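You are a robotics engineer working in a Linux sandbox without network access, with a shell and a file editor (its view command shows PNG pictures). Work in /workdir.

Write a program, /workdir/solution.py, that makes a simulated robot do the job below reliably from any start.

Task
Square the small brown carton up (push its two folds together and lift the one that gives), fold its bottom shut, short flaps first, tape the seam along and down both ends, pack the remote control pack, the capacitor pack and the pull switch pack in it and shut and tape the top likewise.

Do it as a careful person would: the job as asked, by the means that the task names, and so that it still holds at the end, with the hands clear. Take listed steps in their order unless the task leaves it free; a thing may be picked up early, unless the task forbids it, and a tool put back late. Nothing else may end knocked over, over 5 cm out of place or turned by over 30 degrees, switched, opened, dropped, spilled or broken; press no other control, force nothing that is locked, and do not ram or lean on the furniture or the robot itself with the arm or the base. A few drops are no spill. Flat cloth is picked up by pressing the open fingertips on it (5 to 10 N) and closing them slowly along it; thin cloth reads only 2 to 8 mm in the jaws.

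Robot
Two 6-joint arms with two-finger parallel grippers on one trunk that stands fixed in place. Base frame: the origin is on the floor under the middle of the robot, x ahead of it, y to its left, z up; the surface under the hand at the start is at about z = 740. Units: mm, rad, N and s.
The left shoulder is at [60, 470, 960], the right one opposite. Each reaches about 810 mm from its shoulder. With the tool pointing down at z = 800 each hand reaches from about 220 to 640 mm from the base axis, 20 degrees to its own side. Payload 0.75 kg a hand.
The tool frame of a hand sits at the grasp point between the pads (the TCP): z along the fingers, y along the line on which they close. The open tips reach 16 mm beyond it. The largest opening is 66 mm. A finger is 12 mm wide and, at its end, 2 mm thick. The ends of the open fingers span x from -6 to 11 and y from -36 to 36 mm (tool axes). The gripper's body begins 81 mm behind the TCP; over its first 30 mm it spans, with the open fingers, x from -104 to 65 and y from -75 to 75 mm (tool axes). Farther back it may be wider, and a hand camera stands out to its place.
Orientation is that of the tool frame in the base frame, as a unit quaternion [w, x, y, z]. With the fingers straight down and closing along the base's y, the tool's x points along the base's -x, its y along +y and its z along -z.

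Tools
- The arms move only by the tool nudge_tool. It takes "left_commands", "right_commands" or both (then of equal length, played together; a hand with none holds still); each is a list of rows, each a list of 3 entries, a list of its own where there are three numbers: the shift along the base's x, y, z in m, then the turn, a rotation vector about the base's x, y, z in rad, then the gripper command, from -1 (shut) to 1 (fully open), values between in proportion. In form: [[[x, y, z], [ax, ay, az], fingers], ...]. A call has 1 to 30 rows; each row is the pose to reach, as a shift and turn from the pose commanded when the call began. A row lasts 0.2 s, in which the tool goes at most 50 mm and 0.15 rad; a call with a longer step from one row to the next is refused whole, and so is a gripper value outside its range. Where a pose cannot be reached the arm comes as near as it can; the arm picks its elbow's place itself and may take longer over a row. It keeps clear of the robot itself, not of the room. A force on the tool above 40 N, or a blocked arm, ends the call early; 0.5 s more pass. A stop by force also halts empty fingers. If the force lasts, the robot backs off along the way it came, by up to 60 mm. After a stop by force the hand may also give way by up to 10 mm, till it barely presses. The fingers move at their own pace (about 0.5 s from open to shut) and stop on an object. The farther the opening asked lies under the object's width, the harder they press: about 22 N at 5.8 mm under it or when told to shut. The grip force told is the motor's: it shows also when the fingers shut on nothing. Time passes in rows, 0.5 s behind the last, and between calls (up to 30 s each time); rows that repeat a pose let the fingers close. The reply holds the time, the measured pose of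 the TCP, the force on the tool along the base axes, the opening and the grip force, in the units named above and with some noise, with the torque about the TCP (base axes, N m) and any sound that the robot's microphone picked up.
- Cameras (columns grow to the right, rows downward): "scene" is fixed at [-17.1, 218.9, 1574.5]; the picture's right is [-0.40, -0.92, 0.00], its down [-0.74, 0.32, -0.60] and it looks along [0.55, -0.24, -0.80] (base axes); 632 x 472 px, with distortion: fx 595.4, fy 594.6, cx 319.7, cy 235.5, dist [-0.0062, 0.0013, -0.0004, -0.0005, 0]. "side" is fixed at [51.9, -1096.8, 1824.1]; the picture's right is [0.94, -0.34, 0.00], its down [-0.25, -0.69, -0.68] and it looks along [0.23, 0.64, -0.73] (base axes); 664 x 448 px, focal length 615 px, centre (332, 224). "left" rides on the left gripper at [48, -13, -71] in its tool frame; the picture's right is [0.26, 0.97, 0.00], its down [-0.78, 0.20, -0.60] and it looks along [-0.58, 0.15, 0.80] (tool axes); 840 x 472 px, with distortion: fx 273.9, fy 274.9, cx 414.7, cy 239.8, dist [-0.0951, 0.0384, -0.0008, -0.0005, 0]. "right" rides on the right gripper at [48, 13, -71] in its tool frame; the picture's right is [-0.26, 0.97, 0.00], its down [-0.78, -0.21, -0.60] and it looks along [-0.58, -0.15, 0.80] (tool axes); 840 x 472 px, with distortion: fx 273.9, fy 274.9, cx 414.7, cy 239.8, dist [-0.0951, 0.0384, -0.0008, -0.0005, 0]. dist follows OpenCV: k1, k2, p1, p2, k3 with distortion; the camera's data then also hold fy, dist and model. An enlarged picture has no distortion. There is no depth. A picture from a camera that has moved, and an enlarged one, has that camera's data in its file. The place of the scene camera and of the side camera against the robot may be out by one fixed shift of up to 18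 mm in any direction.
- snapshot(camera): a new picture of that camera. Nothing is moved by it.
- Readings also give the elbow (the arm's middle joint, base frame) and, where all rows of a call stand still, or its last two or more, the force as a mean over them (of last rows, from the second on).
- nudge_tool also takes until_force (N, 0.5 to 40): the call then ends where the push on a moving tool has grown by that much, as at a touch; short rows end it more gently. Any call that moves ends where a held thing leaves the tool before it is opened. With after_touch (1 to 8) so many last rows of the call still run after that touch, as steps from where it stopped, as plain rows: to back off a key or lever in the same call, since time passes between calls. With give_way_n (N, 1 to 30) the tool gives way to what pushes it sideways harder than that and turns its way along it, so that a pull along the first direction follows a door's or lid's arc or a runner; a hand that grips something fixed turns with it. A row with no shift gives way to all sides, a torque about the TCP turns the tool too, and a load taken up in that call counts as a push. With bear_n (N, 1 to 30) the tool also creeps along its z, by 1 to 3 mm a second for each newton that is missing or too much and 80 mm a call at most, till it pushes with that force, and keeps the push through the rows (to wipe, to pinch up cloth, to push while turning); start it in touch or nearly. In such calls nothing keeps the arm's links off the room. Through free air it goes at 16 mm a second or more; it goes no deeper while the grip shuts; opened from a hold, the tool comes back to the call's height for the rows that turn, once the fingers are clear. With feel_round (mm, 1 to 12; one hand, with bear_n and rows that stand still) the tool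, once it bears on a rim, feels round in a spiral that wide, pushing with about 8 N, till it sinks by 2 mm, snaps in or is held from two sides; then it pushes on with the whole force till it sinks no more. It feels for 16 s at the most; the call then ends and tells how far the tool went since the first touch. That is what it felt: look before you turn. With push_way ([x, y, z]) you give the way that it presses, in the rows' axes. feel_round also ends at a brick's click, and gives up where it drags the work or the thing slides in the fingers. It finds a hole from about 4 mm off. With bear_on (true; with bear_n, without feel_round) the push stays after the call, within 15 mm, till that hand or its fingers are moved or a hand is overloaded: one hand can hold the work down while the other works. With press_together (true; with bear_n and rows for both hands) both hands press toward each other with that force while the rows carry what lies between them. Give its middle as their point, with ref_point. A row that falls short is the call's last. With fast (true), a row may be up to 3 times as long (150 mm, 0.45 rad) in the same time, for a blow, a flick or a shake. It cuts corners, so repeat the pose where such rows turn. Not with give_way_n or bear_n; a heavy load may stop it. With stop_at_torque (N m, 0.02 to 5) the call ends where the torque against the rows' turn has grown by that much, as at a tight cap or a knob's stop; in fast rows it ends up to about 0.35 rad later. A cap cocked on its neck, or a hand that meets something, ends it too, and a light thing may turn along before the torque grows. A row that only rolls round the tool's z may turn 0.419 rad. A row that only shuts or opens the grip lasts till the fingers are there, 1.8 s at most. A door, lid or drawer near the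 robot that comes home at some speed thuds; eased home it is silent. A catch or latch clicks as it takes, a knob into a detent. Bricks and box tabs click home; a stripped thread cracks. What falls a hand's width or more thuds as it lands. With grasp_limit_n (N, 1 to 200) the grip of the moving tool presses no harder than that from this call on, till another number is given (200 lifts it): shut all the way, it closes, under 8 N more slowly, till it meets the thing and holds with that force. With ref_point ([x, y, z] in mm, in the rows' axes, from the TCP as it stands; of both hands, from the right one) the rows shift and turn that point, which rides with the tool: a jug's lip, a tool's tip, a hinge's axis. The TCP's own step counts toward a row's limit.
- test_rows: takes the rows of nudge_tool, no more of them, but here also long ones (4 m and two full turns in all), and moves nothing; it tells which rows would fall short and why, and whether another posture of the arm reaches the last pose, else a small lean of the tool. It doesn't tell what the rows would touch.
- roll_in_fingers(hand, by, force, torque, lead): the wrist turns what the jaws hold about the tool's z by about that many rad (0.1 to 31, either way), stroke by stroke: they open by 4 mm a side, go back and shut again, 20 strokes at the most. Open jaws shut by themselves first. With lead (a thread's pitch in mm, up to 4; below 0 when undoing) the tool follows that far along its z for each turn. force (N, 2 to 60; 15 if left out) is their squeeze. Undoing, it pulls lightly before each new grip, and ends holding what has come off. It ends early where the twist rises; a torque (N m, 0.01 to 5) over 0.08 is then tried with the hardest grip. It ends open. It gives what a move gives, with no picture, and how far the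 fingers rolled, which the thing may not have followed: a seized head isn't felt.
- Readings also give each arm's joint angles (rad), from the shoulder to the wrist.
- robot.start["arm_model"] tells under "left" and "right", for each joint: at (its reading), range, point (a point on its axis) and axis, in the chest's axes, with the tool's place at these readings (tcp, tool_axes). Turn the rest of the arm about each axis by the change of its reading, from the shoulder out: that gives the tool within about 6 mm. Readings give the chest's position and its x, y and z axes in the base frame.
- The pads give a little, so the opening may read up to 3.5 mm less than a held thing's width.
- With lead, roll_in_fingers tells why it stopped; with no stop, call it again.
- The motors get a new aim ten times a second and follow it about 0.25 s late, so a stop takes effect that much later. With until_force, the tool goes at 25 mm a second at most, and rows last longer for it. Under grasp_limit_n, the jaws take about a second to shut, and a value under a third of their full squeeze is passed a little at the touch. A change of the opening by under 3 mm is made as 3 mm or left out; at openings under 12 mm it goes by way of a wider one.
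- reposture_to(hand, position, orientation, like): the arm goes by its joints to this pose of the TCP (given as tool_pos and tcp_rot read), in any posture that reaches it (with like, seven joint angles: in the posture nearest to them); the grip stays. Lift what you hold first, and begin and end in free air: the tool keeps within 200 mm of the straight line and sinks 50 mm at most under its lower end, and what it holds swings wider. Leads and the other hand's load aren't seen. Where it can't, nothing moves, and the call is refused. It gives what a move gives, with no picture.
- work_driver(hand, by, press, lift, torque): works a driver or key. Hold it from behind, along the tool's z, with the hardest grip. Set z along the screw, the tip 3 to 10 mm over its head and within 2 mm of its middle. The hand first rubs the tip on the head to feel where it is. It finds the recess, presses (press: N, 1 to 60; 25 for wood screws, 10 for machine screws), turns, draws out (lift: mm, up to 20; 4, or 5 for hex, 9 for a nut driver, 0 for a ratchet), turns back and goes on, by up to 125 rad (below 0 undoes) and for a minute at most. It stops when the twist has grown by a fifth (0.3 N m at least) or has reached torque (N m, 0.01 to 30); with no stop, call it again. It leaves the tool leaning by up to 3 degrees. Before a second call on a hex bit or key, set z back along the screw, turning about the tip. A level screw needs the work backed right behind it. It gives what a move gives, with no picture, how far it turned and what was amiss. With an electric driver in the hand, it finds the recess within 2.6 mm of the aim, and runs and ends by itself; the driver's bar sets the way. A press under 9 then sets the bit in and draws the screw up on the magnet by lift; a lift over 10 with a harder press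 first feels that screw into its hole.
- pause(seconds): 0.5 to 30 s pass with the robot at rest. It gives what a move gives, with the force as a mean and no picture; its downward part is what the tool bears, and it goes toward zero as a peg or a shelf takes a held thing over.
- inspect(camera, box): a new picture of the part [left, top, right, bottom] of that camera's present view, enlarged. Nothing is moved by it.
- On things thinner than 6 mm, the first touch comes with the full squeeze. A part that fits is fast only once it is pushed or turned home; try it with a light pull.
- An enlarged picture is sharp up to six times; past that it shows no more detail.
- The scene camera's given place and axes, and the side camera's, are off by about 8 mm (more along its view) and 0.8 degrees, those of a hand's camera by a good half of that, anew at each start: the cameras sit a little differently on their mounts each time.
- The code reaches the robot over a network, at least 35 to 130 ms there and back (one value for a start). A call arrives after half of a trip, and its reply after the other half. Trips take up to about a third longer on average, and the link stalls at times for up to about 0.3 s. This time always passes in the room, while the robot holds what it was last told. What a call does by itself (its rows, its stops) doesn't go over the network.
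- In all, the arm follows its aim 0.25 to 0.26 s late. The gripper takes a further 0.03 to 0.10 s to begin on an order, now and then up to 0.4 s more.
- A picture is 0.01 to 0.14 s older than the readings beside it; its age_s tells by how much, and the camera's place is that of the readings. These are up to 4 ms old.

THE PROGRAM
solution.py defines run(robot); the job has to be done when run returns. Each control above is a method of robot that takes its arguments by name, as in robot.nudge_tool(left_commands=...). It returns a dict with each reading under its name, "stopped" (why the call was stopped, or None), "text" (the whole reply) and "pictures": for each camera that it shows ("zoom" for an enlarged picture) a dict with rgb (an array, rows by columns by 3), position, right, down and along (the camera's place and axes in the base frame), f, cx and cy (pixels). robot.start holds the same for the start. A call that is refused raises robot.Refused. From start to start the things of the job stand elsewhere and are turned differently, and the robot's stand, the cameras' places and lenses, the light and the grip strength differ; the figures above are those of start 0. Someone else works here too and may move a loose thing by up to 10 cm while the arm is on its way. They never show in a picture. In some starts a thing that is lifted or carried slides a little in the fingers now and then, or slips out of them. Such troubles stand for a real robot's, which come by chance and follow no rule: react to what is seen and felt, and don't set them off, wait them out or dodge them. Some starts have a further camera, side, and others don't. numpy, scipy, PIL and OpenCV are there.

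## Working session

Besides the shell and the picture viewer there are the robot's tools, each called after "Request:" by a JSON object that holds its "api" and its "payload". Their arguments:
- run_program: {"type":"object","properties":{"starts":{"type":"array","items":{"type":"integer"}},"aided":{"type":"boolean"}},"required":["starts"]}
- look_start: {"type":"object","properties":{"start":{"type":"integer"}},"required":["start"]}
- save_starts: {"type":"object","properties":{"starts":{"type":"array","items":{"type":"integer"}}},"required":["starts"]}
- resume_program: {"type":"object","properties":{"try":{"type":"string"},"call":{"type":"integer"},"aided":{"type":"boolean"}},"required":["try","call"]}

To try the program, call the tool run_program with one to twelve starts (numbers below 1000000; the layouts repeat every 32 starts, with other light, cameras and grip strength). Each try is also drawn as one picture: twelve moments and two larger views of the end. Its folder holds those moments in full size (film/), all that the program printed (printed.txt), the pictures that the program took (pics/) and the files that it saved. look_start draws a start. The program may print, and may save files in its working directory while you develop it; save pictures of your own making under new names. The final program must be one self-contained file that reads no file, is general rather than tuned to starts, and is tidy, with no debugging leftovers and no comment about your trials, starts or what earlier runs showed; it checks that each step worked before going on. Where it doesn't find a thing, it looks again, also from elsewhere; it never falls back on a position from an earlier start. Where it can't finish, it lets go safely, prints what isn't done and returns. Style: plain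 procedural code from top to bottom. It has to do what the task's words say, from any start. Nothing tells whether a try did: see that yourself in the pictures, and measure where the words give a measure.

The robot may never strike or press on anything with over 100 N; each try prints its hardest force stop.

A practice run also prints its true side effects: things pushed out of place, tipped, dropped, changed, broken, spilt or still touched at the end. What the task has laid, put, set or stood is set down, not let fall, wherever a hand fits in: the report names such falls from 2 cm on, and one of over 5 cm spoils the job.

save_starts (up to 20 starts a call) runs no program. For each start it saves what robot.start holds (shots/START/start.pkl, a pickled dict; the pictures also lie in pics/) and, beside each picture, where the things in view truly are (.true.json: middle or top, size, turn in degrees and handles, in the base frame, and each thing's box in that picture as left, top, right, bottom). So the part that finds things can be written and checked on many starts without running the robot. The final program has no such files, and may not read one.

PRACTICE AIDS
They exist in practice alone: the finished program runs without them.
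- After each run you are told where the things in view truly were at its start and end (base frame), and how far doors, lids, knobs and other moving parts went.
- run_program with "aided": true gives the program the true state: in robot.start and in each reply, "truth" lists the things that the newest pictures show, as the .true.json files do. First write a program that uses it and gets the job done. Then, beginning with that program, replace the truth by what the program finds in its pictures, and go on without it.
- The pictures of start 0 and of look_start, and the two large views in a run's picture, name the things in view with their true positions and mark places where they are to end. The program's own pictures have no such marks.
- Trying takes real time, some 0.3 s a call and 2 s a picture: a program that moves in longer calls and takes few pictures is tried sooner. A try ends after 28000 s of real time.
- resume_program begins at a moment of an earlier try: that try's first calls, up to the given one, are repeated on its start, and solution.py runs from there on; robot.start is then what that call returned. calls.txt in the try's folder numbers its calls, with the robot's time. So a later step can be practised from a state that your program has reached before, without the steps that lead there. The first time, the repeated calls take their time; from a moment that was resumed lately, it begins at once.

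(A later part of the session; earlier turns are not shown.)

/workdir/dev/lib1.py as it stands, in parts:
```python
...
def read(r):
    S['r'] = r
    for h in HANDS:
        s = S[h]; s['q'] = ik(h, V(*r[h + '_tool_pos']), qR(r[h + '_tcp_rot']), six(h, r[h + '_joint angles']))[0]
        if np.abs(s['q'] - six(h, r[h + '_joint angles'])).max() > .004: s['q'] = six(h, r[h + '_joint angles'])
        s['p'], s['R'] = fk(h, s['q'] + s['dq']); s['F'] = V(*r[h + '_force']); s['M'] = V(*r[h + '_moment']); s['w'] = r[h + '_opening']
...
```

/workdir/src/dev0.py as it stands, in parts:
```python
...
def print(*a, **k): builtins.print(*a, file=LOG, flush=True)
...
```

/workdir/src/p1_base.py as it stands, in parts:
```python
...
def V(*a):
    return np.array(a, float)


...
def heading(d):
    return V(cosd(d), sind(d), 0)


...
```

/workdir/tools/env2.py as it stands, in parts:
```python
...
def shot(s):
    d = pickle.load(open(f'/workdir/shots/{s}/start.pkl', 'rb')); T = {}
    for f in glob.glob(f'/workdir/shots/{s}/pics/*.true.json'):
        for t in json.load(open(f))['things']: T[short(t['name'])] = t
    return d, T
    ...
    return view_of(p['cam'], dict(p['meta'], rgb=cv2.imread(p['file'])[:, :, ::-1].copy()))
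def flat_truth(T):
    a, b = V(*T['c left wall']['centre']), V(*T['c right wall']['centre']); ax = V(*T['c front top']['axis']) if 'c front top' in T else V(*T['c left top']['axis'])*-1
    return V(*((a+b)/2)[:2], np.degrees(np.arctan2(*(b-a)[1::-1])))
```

```bash
cd /workdir; for f in fill e36 steps gunlib boxlib seal e42; do echo "#### $f"; cat dev/$f.py; done
```

```text
#### fill
def flaps(tag=''):
    T = S['T']; c, psi = body()
    print('  ', tag, f1(c), round(psi), 'tilt', T['c']['tilt'], [f"{T['c %s top' % n]['now']:.0f}" + '?'*('c %s top' % n not in S['seen']) for n in ('left', 'right', 'front', 'back')], *[f"{h[0]} e{np.round(S[h]['p'] - S[h]['cp'])} F{np.round(S[h]['F'])}" for h in HANDS])
def b4(*ps, tag='', **k):
    l, r = zip(*ps); path(left=list(l), right=list(r), **k)
    if not globals().get('DRY'): flaps(tag)
def spread(long, top=120, wait=6):
    c, psi = body(); t = az(psi); k = np.cross(Z, t)
    def tip(sg, a, r=52, up=0, F=0):
        n = sg*(k if long else t); m = Z*sind(a) - n*cosd(a)
        R = tilt(-sg*t, 35) if long else tilt(-sg*t, 3, -90)
        return (c + n*(76.6 if long else 111.7) + Z*(50.5 if long else 47.5) + r*(Z*cosd(a) + n*sind(a)) + (4 + up)*m - R @ V(0, 0, 16), R, -1, -F*m)
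    two = lambda *a, **k: [tip(sg, *a, **k) for sg in (1, -1)]
    for h, p in zip(HANDS, two(0, 125, 14)): jump(h, *p)
    trim('left', 'right'); b4(two(0, 52, 14), step=15, tag='in')
    for a0, a1 in ((0, 45), (45, 90), (90, top)): b4(*[two(a, F=min(7, a/8)) for a in np.linspace(a0, a1, 4)], step=8, tag=a1)
    call('pause', seconds=wait)
    b4(*[two(a, up=u) for a, u in ((100, 0), (80, 5), (60, 10), (40, 20))], two(0, 125, 10), step=15, tag='off')
    path(left=[(S['left']['cp'] + t*90,)], right=[(S['right']['cp'] - t*90,)])
PACKS = {'remote control pack': (125, 50, 30), 'capacitor pack': (75, 52, 38), 'pull switch pack': (85, 46, 34)}

def drag(h, xy, psi1):
    c, psi = body(); sg = 1 if h == 'left' else -1
    def pinch(c, psi, up, g):
        t = az(psi); R = rv(t*np.radians(-15)) @ frame(-Z, t); return (c + t*sg*111.7 + Z*(123 - 40 + up), R, g)
    jump(h, *pinch(c, psi, 75, .3)); trim(h)
    path(**{h: [pinch(c, psi, 0, .3)]}, step=15); trim(h); go(h, g=-1, hold=1, grasp_limit_n=200)
    path(**{h: [pinch(V(*xy, c[2]), psi1, 1, -1)]}, step=10, astep=.06, hold=1)
    go(h, g=.3, hold=1); by(h, Z*80)
    if globals().get('DRY'): S['T']['c left wall']['centre'] = V(*xy, c[2]) + az(psi1)*111; S['T']['c right wall']['centre'] = V(*xy, c[2]) - az(psi1)*111
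    else: flaps('dragged')
def pack(n, slot, h, b, g, off, lim=200):
    T = S['T']; L, W, H = PACKS[n]; sg = 1 if h == 'right' else -1
    def grasp():
        p = V(*T[n]['centre']); e = az(T[n]['yaw']); e = e*np.sign(e[1])
        R = rv(e*np.radians(-g)) @ tilt(e*sg, b); P = p - e*sg*off; P[2] = 740 + H - 16; return P - R @ V(0, 0, 16), R
    P, R = grasp(); jump(h, P + Z*170 - R[:, 2]*30, R, 1)
    for i in range(3):
        P, R = grasp(); print('  a', T[n]['centre'], n in S['seen']); go(h, P + Z*50 - R[:, 2]*10, R, 1); trim(h); print('  b', T[n]['centre'], n in S['seen'])
        if np.linalg.norm(grasp()[0] - P) > 3: continue
        go(h, P, step=12); print('  c', T[n]['centre'], n in S['seen']); trim(h)
        go(h, g=-1, hold=2, grasp_limit_n=lim); st('grip', [h]); by(h, Z*60, step=12)
        if S[h]['w'] > 30 or globals().get('DRY'): break
    def where(tag):
        if not globals().get('DRY'): print('     ', tag, T[n]['centre'], T[n]['yaw'], T[n]['tilt'], n in S['seen'], 'w', S[h]['w'], 'tcp', f1(S[h]['p']), 'F', np.round(S[h]['F']), 'c', f1(body()[0]), round(body()[1]), T['c']['tilt'])
    where('up'); c, psi = body(); t = az(psi); k = np.cross(Z, t)
    R1 = rv(t*np.radians(12*np.sign(slot[1]))) @ tilt(t*sg, 22); Q = c + t*(slot[0] - sg*(off + 6)) + k*slot[1] + Z*3
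    go(h, V(P[0] - 30, P[1] - 10*sg, 965), rv(t*np.radians(-g)) @ tilt(t*sg, 22)); go(h, Q + Z*185, R1); go(h, Q + Z*70); trim(h); where('over')
    for z in (20, 0): go(h, Q + Z*z, step=10); where(z)
    go(h, g=(W + 7)/33 - 1, hold=2); where('open'); by(h, Z*165, step=20); where('out')

def shorts2(wait=12):
    c, psi = body(); t = az(psi)
    def tip(sg, ang, r, up=0, F=0):
        n = Z*sind(ang) + t*sg*cosd(ang); P = c + t*sg*110 + Z*47.5 + r*(Z*cosd(ang) - t*sg*sind(ang)) + (3 + up)*n
        R = tilt(-t*sg, 15, -90); P = P - R[:, 0]*12; R = rv(np.cross(R[:, 0], Z)*np.radians(-7)) @ R
        return (P - R @ V(0, 0, 16), R, -1, -F*n)
    two = lambda *a: [tip(sg, *a) for sg in (1, -1)]
    for h, p in zip(HANDS, two(0, 115, 30)): jump(h, *p)
    b4(two(0, 58, 22), tag='at'); trim('left', 'right')
    b4(*[two(a, r, 0, F) for a, r, F in ((0, 58, 0), (5, 58, 2), (10, 58, 4), (20, 57, 4), (30, 55, 4), (45, 52, 4))], step=3.5, tag='45')
    b4(*[two(a, r, 0, 4) for a, r in ((60, 48), (80, 45), (100, 42), (120, 42), (135, 42), (146, 42))], step=7, tag='in')
    call('pause', seconds=wait); b4(two(146, 42), tag='held')
    b4(*[two(a, 42) for a in np.linspace(148, 60, 5)], two(60, 45, 100), step=15, tag='out')
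def longs2(a0=0, wait=8):
    c, psi = body(); t = az(psi); k = np.cross(Z, t)
    def tip(sg, ang, r=55, up=0, F=0):
        more = np.interp(ang, [-45, 0], [14, 0]); R = tilt(rz(-45) @ -k, 42 + more, 0) if sg > 0 else tilt(rz(55) @ t, 38 + more, 180); a = max(ang, -35)
        P = longpt(c, t, sg, a, r, up + 2*(sg < 0)) + longpt(c, t, sg, ang, 76) - longpt(c, t, sg, a, 76)
        return (P - R @ V(0, 0, 16), R, -1, -F*(k*sg*cosd(a) + Z*sind(a)))
    two = lambda *a, **k: [tip(sg, *a, **k) for sg in (1, -1)]
    for h, p in zip(HANDS, two(a0, 55, 25)): jump(h, p[0] + Z*70, p[1], -1)
    b4(two(a0, 55, 25), tag='at'); trim('left', 'right')
    if a0 < 0:
        b4(*[two(a, F=F) for a, F in ((a0, 0), (-65, 3), (-50, 4), (-35, 4))], step=7, tag='raise')
        b4(*[two(a, F=F) for a, F in ((-20, 5), (0, 5))], step=7, tag='up')
    b4(*[two(a, F=F) for a, F in ((0, 5*(a0 < 0)), (5, 6), (15, 9), (30, 9))], step=5, tag='30')
    b4(*[two(a, F=F) for a, F in ((45, 8), (60, 8), (75, 8), (90, 9))], step=6, tag='90')
    call('pause', seconds=wait)
    b4(*[two(a) for a in (70, 50, 30)], step=10, tag='off')
    path(left=[(S['left']['cp'] + V(0, 60, 70),)], right=[(S['right']['cp'] + V(0, -30, 70),)])

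def seal():
    c, psi = body(); t = az(psi); k = np.cross(Z, t); S['ctk'] = c, t, k
    press_flaps(70)
    S['box'] = (c - Z*(c[2] - 740 - 53)/2, np.column_stack([t, k, Z]), V(113, 78, (c[2] - 740 + 53)/2))
    if not globals().get('DRY'): c, psi = body(); t = az(psi); k = np.cross(Z, t); S['ctk'] = c, t, k
    path(left=[gunpose(c - t*160 + k*130 + Z*(946 - c[2]), t, 0), gunpose(c - t*155 + Z*70, t, 0), gunpose(c - t*150 + Z*5, t, 0)]); trim('left'); st(); gun(); mark('t')
    G(-134, 5, 0); G(-128, 5, 0, 4); G(-128, 5, 0, 8); G(-128, 15, 0, 8); G(-128, 35, 0, 7); G(-128, 50, 0, 5.5)
    G(-128, 58, 0, 4); G(-127, 70, 0, 2); G(-115, 72, 3, 2); G(-100, 68, 6, 2, -2); G(-90, 65, 8, 2, -5)
    G(-82, 65, 8, 2, -5)
    path(right=[hold(c, t, 78, 40, a=45), hold(c, t, 80, 90, a=25, d=-120)], step=15)
    G(0, 65, 15, 2, -5); G(40, 65, 20, 2, -5); G(75, 65, 30, 2, -5)
    path(right=[hold(c, t, 60, 90, a=25, d=-140), hold(c, t, -70, 60, a=30, d=-120, tl=30), hold(c, t, -80, 25, a=30, tl=25, d=-20), hold(c, t, -80, 0, 0, a=30, tl=25, d=-20), hold(c, t, -80, 0, 12, a=30, tl=25, d=-20)], step=20); st()
    G(100, 65, 44, 2, -5); G(113, 65, 52, 2, -4); G(122, 61, 54, 0, -4); G(126, 50, 54, -4, -3); G(126, 35, 54, -6, -2); G(126, 24, 54, -6)
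    for s, z, l in ((126, 24, 44), (126, 24, 38), (126, 24, 32), (128, 24, 26)):
        G(s, z, l, -5)
        if 'snap' in S['r'].get('text', ''): break
    G(160, 30, 30); G(170, 80, 30)
    path(left=[(S['left']['cp'] + V(0, 40, 50),)], right=[(S['right']['cp'] + V(0, -60, 80), None, None, O)])
def carton():
    c, psi = body(); t = az(psi); return c, t, np.cross(Z, t)
#### e36
def run(robot):
    init(robot, resume='/workdir/runs/057_start24/a.pkl'); T = S['T']; S['box'] = None
    go('left', V(330, 340, 980))
    pack('remote control pack', (25, -32), 'right', 30, 12, 35, 14)
    pack('capacitor pack', (60, 33), 'right', 22, 8, 12, 10)
    pack('pull switch pack', (-37, 33), 'right', 22, 0, -20, 10)
    go('right', V(330, -300, 980)); look('side', V(340, 40, 820), 400)
    drag('left', (335, 25), 42); mark('a')
    shorts2(); mark('b'); longs2(-77); mark('c'); look('side', V(340, 40, 820), 400)
#### steps
def place(c1, psi):
    c, t, k = carton()
    def pinch(c, t, up, g):
        k = np.cross(Z, t); return (c + k*76.6 + Z*(127-50+up), frame(-Z, -k), g)
    jump('left', *pinch(c, t, 90, .3)); trim('left')
    path(left=[pinch(c, t, 0, .3)], step=15); trim('left'); go('left', g=-1, hold=1)
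    path(left=[pinch(V(*c1, c[2]), az(psi), 1, -1)], step=10, astep=.06, hold=1)
    go('left', g=.3, hold=1); by('left', Z*90); st('placed'); tr()
def shorts():
    c, t, k = carton()
    def tip(sg, ang, r, up=0):
        P = c + t*sg*110 + Z*47.5 + r*(Z*cosd(ang) - t*sg*sind(ang)) + (3 + up)*(Z*sind(ang) + t*sg*cosd(ang))
        R = tilt(-t*sg, 15, -90); P = P - R[:, 0]*12; R = rv(np.cross(R[:, 0], Z)*np.radians(-7)) @ R
        return (P - R @ V(0, 0, 16), R, -1)
    for h, sg in (('left', 1), ('right', -1)): jump(h, *tip(sg, 60, 45, 60))
    both([tip(sg, 60, 42) for sg in (1, -1)]); trim('left', 'right')
    both(*[[tip(sg, a, 42) for sg in (1, -1)] for a in np.linspace(70, 150, 7)], step=12)
    call('pause', seconds=15); tr()
    both(*[[tip(sg, a, 42) for sg in (1, -1)] for a in np.linspace(148, 60, 5)], [tip(sg, 60, 45, 100) for sg in (1, -1)], step=15)
def longs():
    c, t, k = carton()
    RL = tilt(-k, 30, 180); RR = tilt(rz(55) @ t, 38, 180)
    def L(ang, r=55, up=0, F=0): return (longpt(c, t, 1, ang, r, up) - RL @ V(0, 0, 16), RL, -1, -F*(k*cosd(ang) + Z*sind(ang)))
    def Rr(ang, r=55, up=0, F=0): return (longpt(c, t, -1, ang, r, up+2, 0) - RR @ V(0, 0, 16), RR, -1, F*(k*cosd(ang) - Z*sind(ang)))
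    jump('left', *L(0, 110, 40)); jump('right', *Rr(0, 110, 40))
    both((L(0, 55, 25), Rr(0, 55, 25))); trim('left', 'right')
    both(*[(L(a, F=F), Rr(a, F=F)) for a, F in ((0, 0), (5, 5), (15, 9), (30, 9))], step=5)
    both(*[(L(a, F=F), Rr(a, F=F)) for a, F in ((45, 8), (60, 8), (75, 8), (90, 9))], step=6)
    call('pause', seconds=10); tr()
    both(*[(L(a), Rr(a)) for a in (70, 50, 30)], step=10)
    path(left=[(S['left']['cp'] + V(0, 60, 70),)], right=[(S['right']['cp'] + V(0, -30, 70),)])
def take_gun():
    G = S['T']['red tape gun']; g = V(*G['centre']); e = az(G['yaw']); n = np.cross(Z, e)
    P = g - e*42 - n*16.5; P[2] = 762; R = frame(-Z, -n)
    jump('left', P + Z*150, R, .6)
    go('left', P + Z*50); trim('left')
    go('left', P, step=12); trim('left'); go('left', g=-1, hold=2, grasp_limit_n=13); gun()
    by('left', Z*135, step=12); gun()
    go('left', g=-1, hold=3, grasp_limit_n=200)
    by('left', Z*100, step=20); gun()
    if globals().get('DRY'): nominal(48)
    S['left'].update(at=S['gp'] + S['gR'] @ ROLLER, load=3.4, cg=S['gp'] + S['gR'] @ V(25, 0, -5))
    go('left', *gunpose(V(400, 330, 900), az(90), 0), joint=True); go('left', *gunpose(V(260, 230, 980), az(50), 0)); gun()
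def G(s, z, lean, Fs=0, Fz=0, d=0, yaw=0, **kw):
    c, t, k = S['ctk']; K = np.column_stack([t, k, Z]); T = S['T']
    p, R = gunpose(c + t*s + Z*z + k*d, rz(yaw) @ t, lean); go('left', p, R, None, t*Fs + Z*Fz, **{'step': 8, **kw})
    if globals().get('DRY'): return
    s_ = S['left']; g0 = S['gR'], S['gp']; gun(None); c2, t2, _ = carton(); g = S['gR']
    print(f"[{S['n']}] want", s, z, lean, 'roller', f1((s_['p'] + s_['R'] @ (S['gp'] + g @ ROLLER) - c2) @ K), 'F', np.round(s_['F'] @ K), 'b%.0f p%.1f' % (np.degrees(np.arctan2(g[2, 0], -g[2, 2])), np.degrees(np.arcsin(g[1, 0]))), 'e%.0f' % (-g.T @ S['gp'])[0], 'w', s_['w'], 'box', f1((c2 - c) @ K), round(np.degrees(np.arcsin(t2 @ k))), 'FB %.0f FT %.0f' % (T['c front bottom']['now'], T['c front top']['now']))
    S['gR'], S['gp'] = g0
def press_flaps(s=60):
    c, t, k = carton()
    go('right', *hold(c, t, s, 70, a=25)); trim('right')
    path(right=[hold(c, t, s, u, F, a=a) for u, F, a in ((35, 0, 25), (22, 3, 32), (8, 7, 44), (0, 10, 50), (0, 12, 50))], step=8); st(); tr()
def blade(A):
    s_ = S['left']; g0 = S['gR'], S['gp']; gun(None); c, t, k = S['ctk']; K = np.column_stack([t, Z])
    W = lambda x: (s_['p'] + s_['R'] @ (S['gp'] + S['gR'] @ x) - c) @ K
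    r, b, o = W(ROLLER), W(V(128, -21.5, 0)), W(V(34, 14, 0)); e = s_['R'] @ S['gR'][:, 0] @ K; S['gR'], S['gp'] = g0
    d = r - A; L = np.linalg.norm(d); ph = np.arctan2(-d[1], d[0]) + np.arcsin(min(1, 12/L)); n = V(-np.sin(ph), -np.cos(ph))
    print('      lean %.0f phi %.0f span %.0f blade' % (np.degrees(np.arctan2(-e[0], -e[1])), np.degrees(ph), np.sqrt(max(0, L*L-144))), f1(b), 'into %.1f' % ((b - A) @ n), 'roll-edge %.0f' % np.linalg.norm(o - V(112.5, 53.3)))
def put_gun(g, yaw):
    e = az(yaw); n = np.cross(Z, e); R = frame(-Z, -n); N = g + e*145 - n*16.5; N[2] = 741
    arc = lambda b, up=0: (N - e*(195*cosd(b) - 16*sind(b)) + Z*(195*sind(b) + 16*cosd(b) + up), R)
    go('left', *gunpose(V(400, 330, 930), az(90), 0), joint=True)
    go('left', *arc(46, 60), joint=True); go('left', *arc(46, 10), step=12); gun()
    S['left'].update(at=O, load=1.5)
    path(left=[arc(b) for b in (46, 40, 30)], step=8, grasp_limit_n=13); gun(); st(); S['left']['load'] = 0
    path(left=[arc(b) for b in (20, 10, 0)], step=8, hold=1); gun(); st()
    go('left', g=.5, hold=2, grasp_limit_n=200); S['holding'] = 0; by('left', Z*150); print(S['T']['red tape gun'])
def clamp(xy, psi, a, F=0, d=0, up=0):
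    M = rz(psi - 90) @ ry(a); o, t, w = M.T; out = []
    zc = 740 + 78*abs(cosd(a)) + (127*sind(a) if a > 0 else -54*sind(a)) + up
    sw = np.interp(a, [-90, -60, -30, 0, 30, 60, 90], [30, 20, 8, 0, -5, -12, -20 - (90 - psi)/6])
    for sg in (1, -1):
        z = -sg*t*cosd(sw) - o*sind(sw); R = frame(z, np.cross(z, -o*sg)); tip = V(5.5*np.sign(sw)*sg*min(1, abs(sw)/5), 0, 16)
        out.append((V(*xy, zc) + t*sg*(111.7 + d) + o*15 + w*14 - R @ tip, R, .7, -t*sg*F))
    return out
def flip(xy):
    c, t, k = carton(); psi = np.degrees(np.arctan2(t[1], t[0])); c = c[:2]
    for h, p in zip(HANDS, clamp(c, psi, 90, 0, 35, 130)): jump(h, *p, flip=h == 'right')
    both(clamp(c, psi, 90, 0, 20)); trim('left', 'right')
    both(clamp(c, psi, 90), clamp(c, psi, 90, 8), step=6, hold=1)
    both(*[clamp(c + (xy - c)*u, psi + (90 - psi)*u, 90, 8, 0, 2) for u in np.linspace(0, 1, 7)], step=15, qstep=.08)
    for a0 in (90, 45, 0, -45): both(*[clamp(xy, 90, a, 8, 0, 2) for a in np.linspace(a0, a0 - 45, 6)], step=15, qstep=.08)
    both(clamp(xy, 90, -90, 8), clamp(xy, 90, -90), clamp(xy, 90, -90, 0, 20, 5), clamp(xy, 90, -90, 0, 40, 150), step=12)
def rel(tag=''):
    c, t, k = carton(); K = np.column_stack([t, k, Z]); T = S['T']
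    print('  ', tag, 'c', f1(c), 'psi %.0f' % np.degrees(np.arctan2(t[1], t[0])), 'dz', T['c left wall']['centre'][2] - T['c right wall']['centre'][2], T['c']['centre'][2] - T['c back wall']['centre'][2], *[f"{h[0]} {f1((S[h]['p'] + S[h]['R'] @ V(0, 0, 16) - c) @ K)} F{np.round(S[h]['F'] @ K)}" for h in HANDS])
def b2(*ps, tag='', **k):
    l, r = zip(*ps); path(left=list(l), right=list(r), **k); rel(tag)
#### gunlib
from scipy.optimize import least_squares
ROLLER = V(139.5, -47.5, 0)
def gun(tag=''):
    """true pose of the gun, kept in the left tool frame"""
    t = S['T']['red tape gun']; s = S['left']
    if 'red tape gun' not in S['seen']: print('      gun not seen'); return
    c = V(*t['centre']); d = V(*t['handles'][0]) - c
    R0 = s['R'] @ S['gR'] if 'gR' in S else rz(t['yaw'])
    def res(w):
        R = rv(w) @ R0
        return np.r_[R @ V(-93.6, -16.5, 0) - d, 2*(np.degrees(np.arccos(np.clip(R[2, 2], -1, 1))) - t['tilt']), 80*np.cross(R[:, 0], az(t['yaw']))[2], .5*w]
    o = least_squares(res, V(.01, .01, .01)); R = rv(o.x) @ R0
    S['gR'] = s['R'].T @ R; S['gp'] = s['R'].T @ (c - s['p']); g = S['gR']
    if tag is not None: print('      gun', tag, 'beta %.0f pry %.1f lean %.1f' % (np.degrees(np.arctan2(g[2, 0], -g[2, 2])), np.degrees(np.arcsin(g[1, 0])), np.degrees(np.arcsin(g[1, 2]))), 'tcp in gun', f1(-g.T @ S['gp']), 'roller', f1(c + R @ ROLLER), 'axis', np.round(R[:, 2], 2), 'res %.1f' % np.sqrt(2*o.cost), 'w', s['w'])
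def gunpose(P, t, lean):
    """roller at P, travel along t, nose down, handle leaning forward by lean degrees"""
    e = -Z*cosd(lean) - t*sind(lean); k = np.cross(Z, t); G = np.column_stack([e, np.cross(k, e), k])
    R = G @ S['gR'].T
    return P - G @ ROLLER - R @ S['gp'], R
def nominal(beta=41):
    S['gR'] = V([cosd(beta), 0, sind(beta)], [0, -1, 0], [sind(beta), 0, -cosd(beta)]).T; S['gp'] = -S['gR'] @ V(-43, -16.5, -7); S['holding'] = 1
def hold(c, t, s, up, F=0, w=1, d=0, a=60, tl=42):
    """right hand, open, one tip on each long flap"""
    k = np.cross(Z, t); R = tilt(rz(a) @ t, tl, 180)
    return (c + t*s + k*d + Z*(53 + 4 + up) - R @ V(0, 0, 16), R, w, -Z*F)
#### boxlib
def carton():
    T = S['T']; f = T['c']; c = V(*f['centre']); u = az(f['yaw']); t = -u if u[1] < 0 else u; k = np.cross(Z, t)
    return c - k*76.6, t, k
def longpt(c, t, sg, ang, r, up=0, s=0):
    """point on the outer face of a long flap; sg +1 = left"""
    k = np.cross(Z, t)
    return c + t*s + k*sg*76.6 + Z*50.5 + r*(Z*cosd(ang) - k*sg*sind(ang)) + (3 + up)*(Z*sind(ang) + k*sg*cosd(ang))
#### seal
def heard(r): return ' '.join(l for l in r['text'].split('\n') if l.startswith('heard'))
def holdpose(c, t, s, up=0, F=0, back=0, w=66, roll=0):
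    """near finger stays at (s, -21); w: opening"""
    k = np.cross(Z, t); d = rz(52) @ t; R = rv(d*np.radians(roll)) @ tilt(d, 40, 180)
    return (c + t*s - k*21 + Z*(55.5 + up) - R @ V(0, w/2, 16), R, w/33 - 1, -Z*F - t*back)
def longs3(a0=0, s=80):
    c, psi = body(); t = az(psi); k = np.cross(Z, t)
    def tip(sg, ang, r=55, up=0, F=0):
        more = np.interp(ang, [-45, 0], [14, 0]); R = tilt(rz(-45) @ -k, 42 + more, 0) if sg > 0 else tilt(rz(52) @ t, 40 + more, 180); a = max(ang, -35)
        P = longpt(c, t, sg, a, r, up + 2*(sg < 0), s) + longpt(c, t, sg, ang, 76) - longpt(c, t, sg, a, 76)
        return (P - R @ V(0, 0, 16), R, -1, -F*(k*sg*cosd(a) + Z*sind(a)))
    two = lambda *a, **k: [tip(sg, *a, **k) for sg in (1, -1)]
    for h, p in zip(HANDS, two(a0, 55, 25)): jump(h, p[0] + Z*70, p[1], -1)
    b4(two(a0, 55, 25), tag='at'); trim('left', 'right')
    if a0 < 0:
        b4(*[two(a, F=F) for a, F in ((a0, 0), (-65, 3), (-50, 4), (-35, 4))], step=7, tag='raise')
        b4(*[two(a, F=F) for a, F in ((-20, 5), (0, 5))], step=7, tag='up')
    b4(*[two(a, F=F) for a, F in ((0, 5*(a0 < 0)), (5, 6), (15, 9), (30, 9))], step=5, tag='30')
    b4(*[two(a, F=F) for a, F in ((45, 8), (60, 8), (75, 9), (90, 11))], step=6, tag='90')
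    path(right=[holdpose(c, t, s, 2, 9, 0, 0, 12)]); 
    path(right=[holdpose(c, t, s, 2, 9, 0, w, 12) for w in np.linspace(6, 66, 11)])
    path(right=[holdpose(c, t, s, 0, 20)], astep=.05, hold=1)
    if not globals().get('DRY'): flaps('over')
    path(left=[tip(1, 90, 55, 10), (S['left']['cp'] + k*60 + t*30 + Z*110, None, None, O)], step=20)
    if not globals().get('DRY'): flaps('alone')
    S['hold'] = c, t, s
def Gq(s, z, lean, Fs=0, Fz=0, d=0, yaw=0):
    c, t, k = S['ctk']; p, R = gunpose(c + t*s + Z*z + k*d, rz(yaw) @ t, lean); return (p, R, None, t*Fs + Z*Fz)
def axis():
    s_ = S['left']; g0 = S['gR'], S['gp']; gun(None); c, t, k = carton(); K = np.column_stack([t, k, Z]); T = S['T']
    r = (s_['p'] + s_['R'] @ (S['gp'] + S['gR'] @ ROLLER) - c) @ K; a = np.degrees(s_['R'] @ S['gR'][:, 2] @ K); e = s_['R'] @ S['gR'][:, 0] @ K; S['gR'], S['gp'] = g0
    n = 'top' if c[2] < 820 else 'bottom'
    return f"roller {np.round(r)} read {np.round((s_['p'] + s_['R'] @ (S['gp'] + S['gR'] @ ROLLER) - c) @ K)} yaw {-a[0]:.0f} lean {np.degrees(np.arctan2(-e[0], -e[2])):.0f} box {np.round((c - S['ctk'][0]) @ K)[:2]} flaps {T['c front ' + n]['now']:.0f} {T['c back ' + n]['now']:.0f}"
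def run2(*ws, back=None, **k):
    a = dict(left=[Gq(*w) for w in ws])
    if back is not None: a['right'] = [holdpose(*S['hold'], 0, 20, b) for b in back]
    r = path(**a, **{'step': 8, **k})
    if not globals().get('DRY'): print(f"[{S['n']}]", ws[-1], axis(), heard(r))
    return r
def near():
    c, t, k = S['ctk'] = carton()
    S['box'] = (c - Z*(c[2] - 740 - 53)/2, np.column_stack([t, k, Z]), V(113, 78, (c[2] - 740 + 53)/2))
    path(left=[gunpose(c - t*160 + k*130 + Z*(946 - c[2]), t, 0), gunpose(c - t*150 + Z*70, t, 0), gunpose(c - t*145 + Z*14, t, 0)]); trim('left'); gun(); mark('t')
def seal2():
    c, t, k = S['ctk']
    run2((-128, 14, 0), (-127, 14, 0, 6), back=(0, 5), hold=1)
    run2((-127, 35, 0, 7), back=(5,)); run2((-127, 55, 0, 7), back=(5,))
    run2((-127, 70, 0, 5), (-125, 82, 0, 3), back=(3, 0))
    run2((-108, 80, 3, 1), (-104, 68, 5, 1, -5)); look('side', c - t*113 + Z*20, 200)
    run2((-80, 66, 8, 2, -7))
    path(right=[holdpose(*S['hold'], 25), hold(c, t, 80, 90, a=25, d=-120)], step=15)
    run2((-40, 66, 12, 2, -6)); run2((0, 66, 15, 2, -6), (40, 66, 20, 2, -6), (75, 66, 30, 2, -6))
    path(right=[hold(c, t, 60, 90, a=25, d=-140), hold(c, t, -70, 60, a=30, d=-120, tl=30), hold(c, t, -80, 25, a=30, tl=25, d=-20), hold(c, t, -80, 0, 0, a=30, tl=25, d=-20), hold(c, t, -80, 0, 20, a=30, tl=25, d=-20)], step=20); st()
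    run2((100, 65, 44, 2, -5), (113, 65, 52, 2, -4)); run2((122, 61, 54, 0, -4), (126, 50, 54, -4, -3)); run2((126, 35, 54, -6, -2), (126, 18, 54, -6))
    for s, z, l in ((126, 18, 44), (126, 18, 38), (126, 18, 32), (128, 18, 26)):
        if 'snap' in heard(run2((s, z, l, -5))) if not globals().get('DRY') else 0: break
    run2((160, 30, 30), (170, 80, 30), step=15)
    path(left=[(S['left']['cp'] + V(0, 40, 50),)], right=[(S['right']['cp'] + V(0, -60, 80), None, None, O)])
#### e42
def run(robot):
    init(robot, resume='/workdir/runs/060_start24/a.pkl'); T = S['T']; S['box'] = None
    longs3(-77); mark('b')
    take_gun(); near(); seal2(); mark('c')
    put_gun(V(418, 355, 769), 10); go('right', V(330, -350, 980))
    look('side', V(340, 20, 820), 300); look('scene', V(340, 20, 820), 300)
```

```bash
cd /workdir; grep -n "FRONT\|^CAL\|def corner" dev/lib*.py | head; cat dev/e14.py | head -40; cat runs/026_start24/log.txt | cut -c1-200 | head -30; python3 - <<'E'
exec(open('tools/env2.py').read())
for s in range(25):
    d,T=shot(s); f=flat_truth(T); g=T.get('red tape gun')
    print(s, np.round(f), 'gun',g and (g['centre'][:2],g['yaw']), *[(T[n]['centre'][:2],T[n]['yaw']) if n in T else None for n in ('remote control pack','capacitor pack','pull switch pack')])
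E
```

```text
dev/lib1.py:6:CAL = {24: dict(left=np.radians([0.66, -0.04, 0.23, -1.24, -0.19, -2.05]), right=np.radians([-0.8, -0.47, 0.72, 1.87, -0.85, -0.7])),
dev/lib1.py:138:FRONT = V(-5.5, 0, 16); O = Z * 0
dev/lib1.py:139:def corner(h): return S[h]['p'] + S[h]['R'] @ FRONT
def run(robot):
    init(robot, resume='/workdir/runs/028_start24/b.pkl'); T = S['T']
    tv = az(10); Q = V(340, 20, 911)
    go('left', *gunpose(V(420, 300, 960), tv, 10), joint=True)
    path(left=[gunpose(Q + Z*40, tv, 10)], right=[(V(330,-200,1050), tilt(az(70), 50, 0))], joint=True); trim('left'); gun(); print(S['left']['q'])
    go('left', *gunpose(Q + Z*12, tv, 10)); trim('left'); gun()
    for z in (2, -3, -6): go('left', *gunpose(Q + Z*z, tv, 10), step=6); st(); gun(); tr()
    look('side', Q, 150); mark('a')
    p, R = S['left']['cp'], S['left']['cR']
    for d in (20, 50, 80): go('left', p + tv*d, step=10); st(); gun(); tr()
    look('side', Q+tv*50, 200); snap('right')
    go('left', p + tv*120 + Z*40, step=10); st(); gun(); tr()
    look('side', Q+tv*50, 200); snap('right'); mark('b')
[17] t=27 ((125, 40), 176) L p[376.0, 58.8, 897.1] e[-2.0, -4.1, -1.0] F[0, 2, -4] w0 R p[374.9, -143.6, 891.6] e[-3.1, 8.2, 3.2] F[4, 2, 0] w0
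       c [377, -76, 789] y-90 t26 RW=134 LW=134 BW=46 LB=0 RB=-0 FB=0 BB=0 LT=0 RT=-0 FT=0 BT=0
[18] t=29 ((135, 50), 163) L p[377.3, 34.8, 925.9] e[-0.7, -1.0, 0.9] F[0, 5, -3] w0 R p[378.9, -150.2, 889.0] e[0.9, 2.9, 1.8] F[5, 0, -2] w0
       c [376, -52, 826] y-90 t50 RW=135 LW=135 BW=45 LB=0 RB=-0 FB=0 BB=0 LT=0 RT=-0 FT=0 BT=0
[19] t=30 ((141, 56), 160) L p[383.5, 20.6, 940.5] e[5.5, 3.1, 1.8] F[-5, 12, 3] w0 R p[378.3, -154.9, 883.4] e[0.3, -1.1, -3.1] F[6, -2, -4] w0
       c [380, -47, 838] y-93 t61 RW=135 LW=135 BW=45 LB=0 RB=0 FB=0 BB=0 LT=0 RT=0 FT=0 BT=0
[20] t=31 ((146, 61), 161) L p[392.9, 11.8, 952.2] e[14.9, 10.6, 3.5] F[-3, 14, 4] w0 R p[382.6, -159.4, 883.3] e[4.6, -5.6, -3.2] F[5, -6, -6] w0
       c [388, -48, 846] y-95 t66 RW=135 LW=135 BW=45 LB=0 RB=0 FB=0 BB=0 LT=0 RT=0 FT=0 BT=0
[22] t=36 ((85, 0), 271) L p[378.4, 115.1, 756.5] e[0.4, 1.1, -0.8] F[-4, 2, 3] w0 R p[378.6, -147.4, 893.0] e[0.6, 0.1, 2.0] F[-4, -4, -1] w0
       c [379, -11, 745] y-90 t2 RW=86 LW=86 BW=94 LB=0 RB=0 FB=0 BB=0 LT=0 RT=0 FT=0 BT=0
[23] t=38 off L p[377.4, 154.1, 767.3] e[-0.6, 0.2, -0.1] F[4, -3, -5] w0 R p[378.6, -197.9, 890.5] e[0.6, -0.3, -0.5] F[6, 4, -1] w0
       c [379, -14, 742] y-90 t0 RW=86 LW=86 BW=94 LB=0 RB=0 FB=0 BB=0 LT=0 RT=0 FT=0 BT=0
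       c [379, -14, 742] y-90 t0 RW=86 LW=86 BW=94 LB=0 RB=0 FB=0 BB=0 LT=0 RT=0 FT=0 BT=0
MARK b call 25
0 [434.  -8. -75.] gun ([422.0, 311.0], 9.0) ([645.0, -129.0], -82.0) ([635.0, -303.0], -115.0) ([533.0, -262.0], -92.0)Traceback (most recent call last):
  File "<stdin>", line 3, in <module>
  File "<string>", line 43, in flat_truth
KeyError: 'c right wall'
```

```bash
cd /workdir; python3 - <<'E'
s=open('tools/env2.py').read()
i=s.index('def flat_truth')
s=s[:i]+'''def flat_truth(T):
    if 'c left wall' in T and 'c right wall' in T:
        a, b = V(*T['c left wall']['centre']), V(*T['c right wall']['centre'])
        return V(*((a+b)/2)[:2], np.degrees(np.arctan2(*(b-a)[1::-1])))
    y = T['c inside']['yaw']; return V(*(V(*T['c left wall']['centre']) + heading(y)*110)[:2], y)
'''
open('tools/env2.py','w').write(s)
E
python3 - <<'E'
exec(open('tools/env2.py').read())
for s in range(25):
    d,T=shot(s); f=flat_truth(T); g=T.get('red tape gun'); I=lambda v: ' '.join('%d'%x for x in v)
    print(s,'|', I(f), '|',g and I(g['centre'][:2]+[g['yaw']]), *['| '+I(T[n]['centre'][:2]+[T[n]['yaw']]) if n in T else None for n in ('remote control pack','capacitor pack','pull switch pack')])
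E
cat runs/025_start24/log.txt | cut -c1-150 | head -24
```

```text
0 | 434 -8 -75 | 422 311 9 | 645 -129 -82 | 635 -303 -115 | 533 -262 -92
1 | 356 -64 -69 | 406 301 13 | 558 -69 -88 | 569 -229 -74 | 455 -309 -99
2 | 390 -46 -92 | 404 278 25 | 560 -170 -112 | 584 -300 -99 | 496 -300 -83
3 | 387 -19 -93 | 452 317 -1 | 608 -99 -98 | 630 -277 -101 | 512 -262 -91
4 | 417 -1 -86 | 409 312 16 | 602 -57 -100 | 609 -261 -67 | 466 -301 -80
5 | 326 13 -89 | 336 307 7 | 506 -50 -89 | 541 -272 -97 | 444 -271 -91
6 | 295 -62 -109 | 356 355 2 | 526 -18 -98 | 533 -184 -85 | 440 -215 -111
7 | 346 48 -79 | None | 564 16 -88 | 598 -169 -100 | 490 -164 -102
8 | 406 -11 -98 | 424 331 0 | 571 -67 -87 | 565 -237 -79 | 446 -291 -82
9 | 313 -17 -99 | 401 352 18 | 562 -74 -103 | 568 -217 -89 | 481 -212 -90
10 | 340 53 -81 | 402 418 19 | 557 46 -95 | 559 -139 -79 | 468 -195 -74
11 | 412 140 -91 | 456 459 9 | 607 70 -99 | 608 -130 -96 | 509 -156 -96
12 | 393 59 -106 | None | 558 -71 -90 | 596 -249 -61 | 483 -245 -115
13 | 407 -38 -107 | 418 262 5 | 582 -145 -66 | 600 -299 -84 | 522 -299 -90
14 | 329 55 -106 | 354 345 0 | 494 -55 -92 | 550 -231 -118 | 453 -231 -88
15 | 373 -64 -100 | 420 268 14 | 569 -154 -94 | 589 -354 -107 | 507 -351 -84
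16 | 346 65 -90 | None | 588 17 -82 | 578 -189 -88 | 507 -141 -91
17 | 379 53 -109 | 421 384 14 | 599 -56 -77 | 602 -240 -60 | 476 -211 -94
18 | 389 -20 -90 | 442 330 22 | 618 -110 -73 | 628 -284 -92 | 560 -266 -87
19 | 394 4 -119 | 452 322 -5 | 653 -92 -109 | 623 -253 -83 | 515 -290 -105
20 | 428 140 -90 | 468 455 10 | 623 60 -91 | 623 -115 -88 | 533 -125 -91
21 | 385 50 -97 | 468 365 16 | 629 -77 -84 | 625 -253 -76 | 506 -250 -81
22 | 386 30 -73 | 421 362 18 | 583 -15 -80 | 584 -211 -82 | 470 -260 -70
23 | 403 -37 -103 | 435 244 -2 | 575 -154 -91 | 573 -318 -89 | 469 -361 -107
24 | 378 40 -90 | None | 573 -40 -91 | 573 -215 -88 | 483 -225 -91
[5] t=10 down L p[376.6, 244.4, 757.4] e[-1.4, 0.9, 1.5] F[-2, 2, 21] w0 R p[379.1, -163.1, 758.5] e[1.1, 0.3, -0.2] F[-4, -3, 2] w0
[378.         232.         740.49505346]
[6] t=12  L p[379.0, 245.5, 757.8] e[1.0, 2.0, 1.9] F[0, 3, 18] w0 R p[379.9, -138.9, 759.4] e[1.9, 1.5, 1.8] F[-4, -9, 3] w0
[7] t=13  L p[380.1, 246.3, 757.9] e[2.1, 2.7, 1.5] F[-2, 22, 1] w0 R p[380.9, -138.0, 759.8] e[2.9, 6.4, 2.1] F[-1, -22, -3] w0
       c [381, 128, 742] y-90 t0 RW=2 LW=2 BW=178 LB=0 RB=-0 FB=0 BB=0 LT=0 RT=-0 FT?=0 BT=0
[8] t=14 (6, 0, 364) L p[379.6, 243.9, 758.0] e[1.6, 0.0, 2.6] F[-3, 22, 3] w0 R p[377.4, -140.7, 766.5] e[-0.6, 5.3, -2.3] F[6, -13, -5] w0
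       c [379, 125, 743] y-90 t1 RW=4 LW=4 BW=176 LB=0 RB=-0 FB=0 BB=0 LT=0 RT=-0 FT?=0 BT=0
[9] t=15 (12, 0, 363) L p[378.3, 241.9, 758.2] e[0.3, -2.3, 2.8] F[-4, 18, 0] w0 R p[378.9, -140.8, 780.8] e[0.9, 2.9, -2.1] F[-1, -18, -4] w0
       c [380, 123, 743] y-90 t0 RW=11 LW=10 BW=169 LB=0 RB=-0 FB=0 BB=0 LT=0 RT=-0 FT?=0 BT=0
[10] t=16 (20, 0, 360) L p[378.1, 242.5, 757.6] e[0.1, -2.0, 2.2] F[0, 12, -1] w0 R p[378.4, -135.3, 799.8] e[0.4, 2.7, -1.4] F[0, -13, -2] w0
       c [379, 124, 742] y-90 t0 RW=18 LW=18 BW=162 LB=0 RB=-0 FB=0 BB=0 LT=0 RT=-0 FT?=0 BT=0
[11] t=18 (32, 0, 353) L p[377.0, 242.7, 757.4] e[-1.0, -2.4, -0.2] F[4, 9, -5] w0 R p[379.6, -122.7, 829.4] e[1.6, 1.7, 2.9] F[-2, -13, 0] w0
       c [379, 124, 743] y-89 t0 RW=31 LW=31 BW=149 LB=0 RB=-0 FB=0 BB=0 LT=0 RT=-0 FT?=0 BT=0
[12] t=19 (45, 0, 342) L p[379.7, 222.1, 760.0] e[1.7, 3.2, 0.2] F[-4, 14, 0] w0 R p[379.9, -126.4, 854.2] e[1.9, 3.7, 2.8] F[-1, -10, 0] w0
       c [381, 102, 744] y-90 t1 RW=43 LW=43 BW=137 LB=0 RB=-0 FB=0 BB=0 LT=0 RT=-0 FT=0 BT=0
[13] t=20 (58, 0, 326) L p[382.0, 193.0, 761.1] e[4.0, 4.4, 1.6] F[-4, 11, 1] w0 R p[379.2, -134.1, 875.3] e[1.2, 1.5, 2.5] F[-1, -8, 2] w0
       c [382, 72, 745] y-90 t2 RW=56 LW=56 BW=124 LB=0 RB=-0 FB=0 BB=0 LT=0 RT=-0 FT=0 BT=0
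[14] t=22 (72, 0, 299) L p[381.3, 155.1, 759.6] e[3.3, 3.5, 0.9] F[-4, 10, 2] w0 R p[377.9, -136.3, 896.1] e[-0.1, 5.5, 7.8] F[-1, -5, 6] w0
       c [381, 32, 746] y-90 t2 RW=73 LW=73 BW=107 LB=0 RB=-0 FB=0 BB=0 LT=0 RT=-0 FT=0 BT=0
[15] t=23 (85, 0, 265) L p[376.5, 111.8, 757.4] e[-1.5, -2.1, 0.1] F[-3, 6, 2] w0 R p[374.4, -140.8, 898.8] e[-3.6, 6.8, 3.8] F[4, 2, 5] w0
       c [377, -13, 746] y-90 t2 RW=89 LW=89 BW=91 LB=0 RB=-0 FB=0 BB=0 LT=0 RT=-0 FT=0 BT=0
MARK a call 16
[17] t=25 (90, 5, 255) L p[375.3, 109.5, 776.5] e[-2.7, -3.6, -0.0] F[3, 0, -7] w0 R p[374.4, -141.7, 898.6] e[-3.6, 5.9, 3.6] F[3, 2, 2] w0
       c [377, -14, 756] y-90 t7 RW=94 LW=94 BW=86 LB=0 RB=-0 FB=0 BB=0 LT=0 RT=-0 FT=0 BT=0
```

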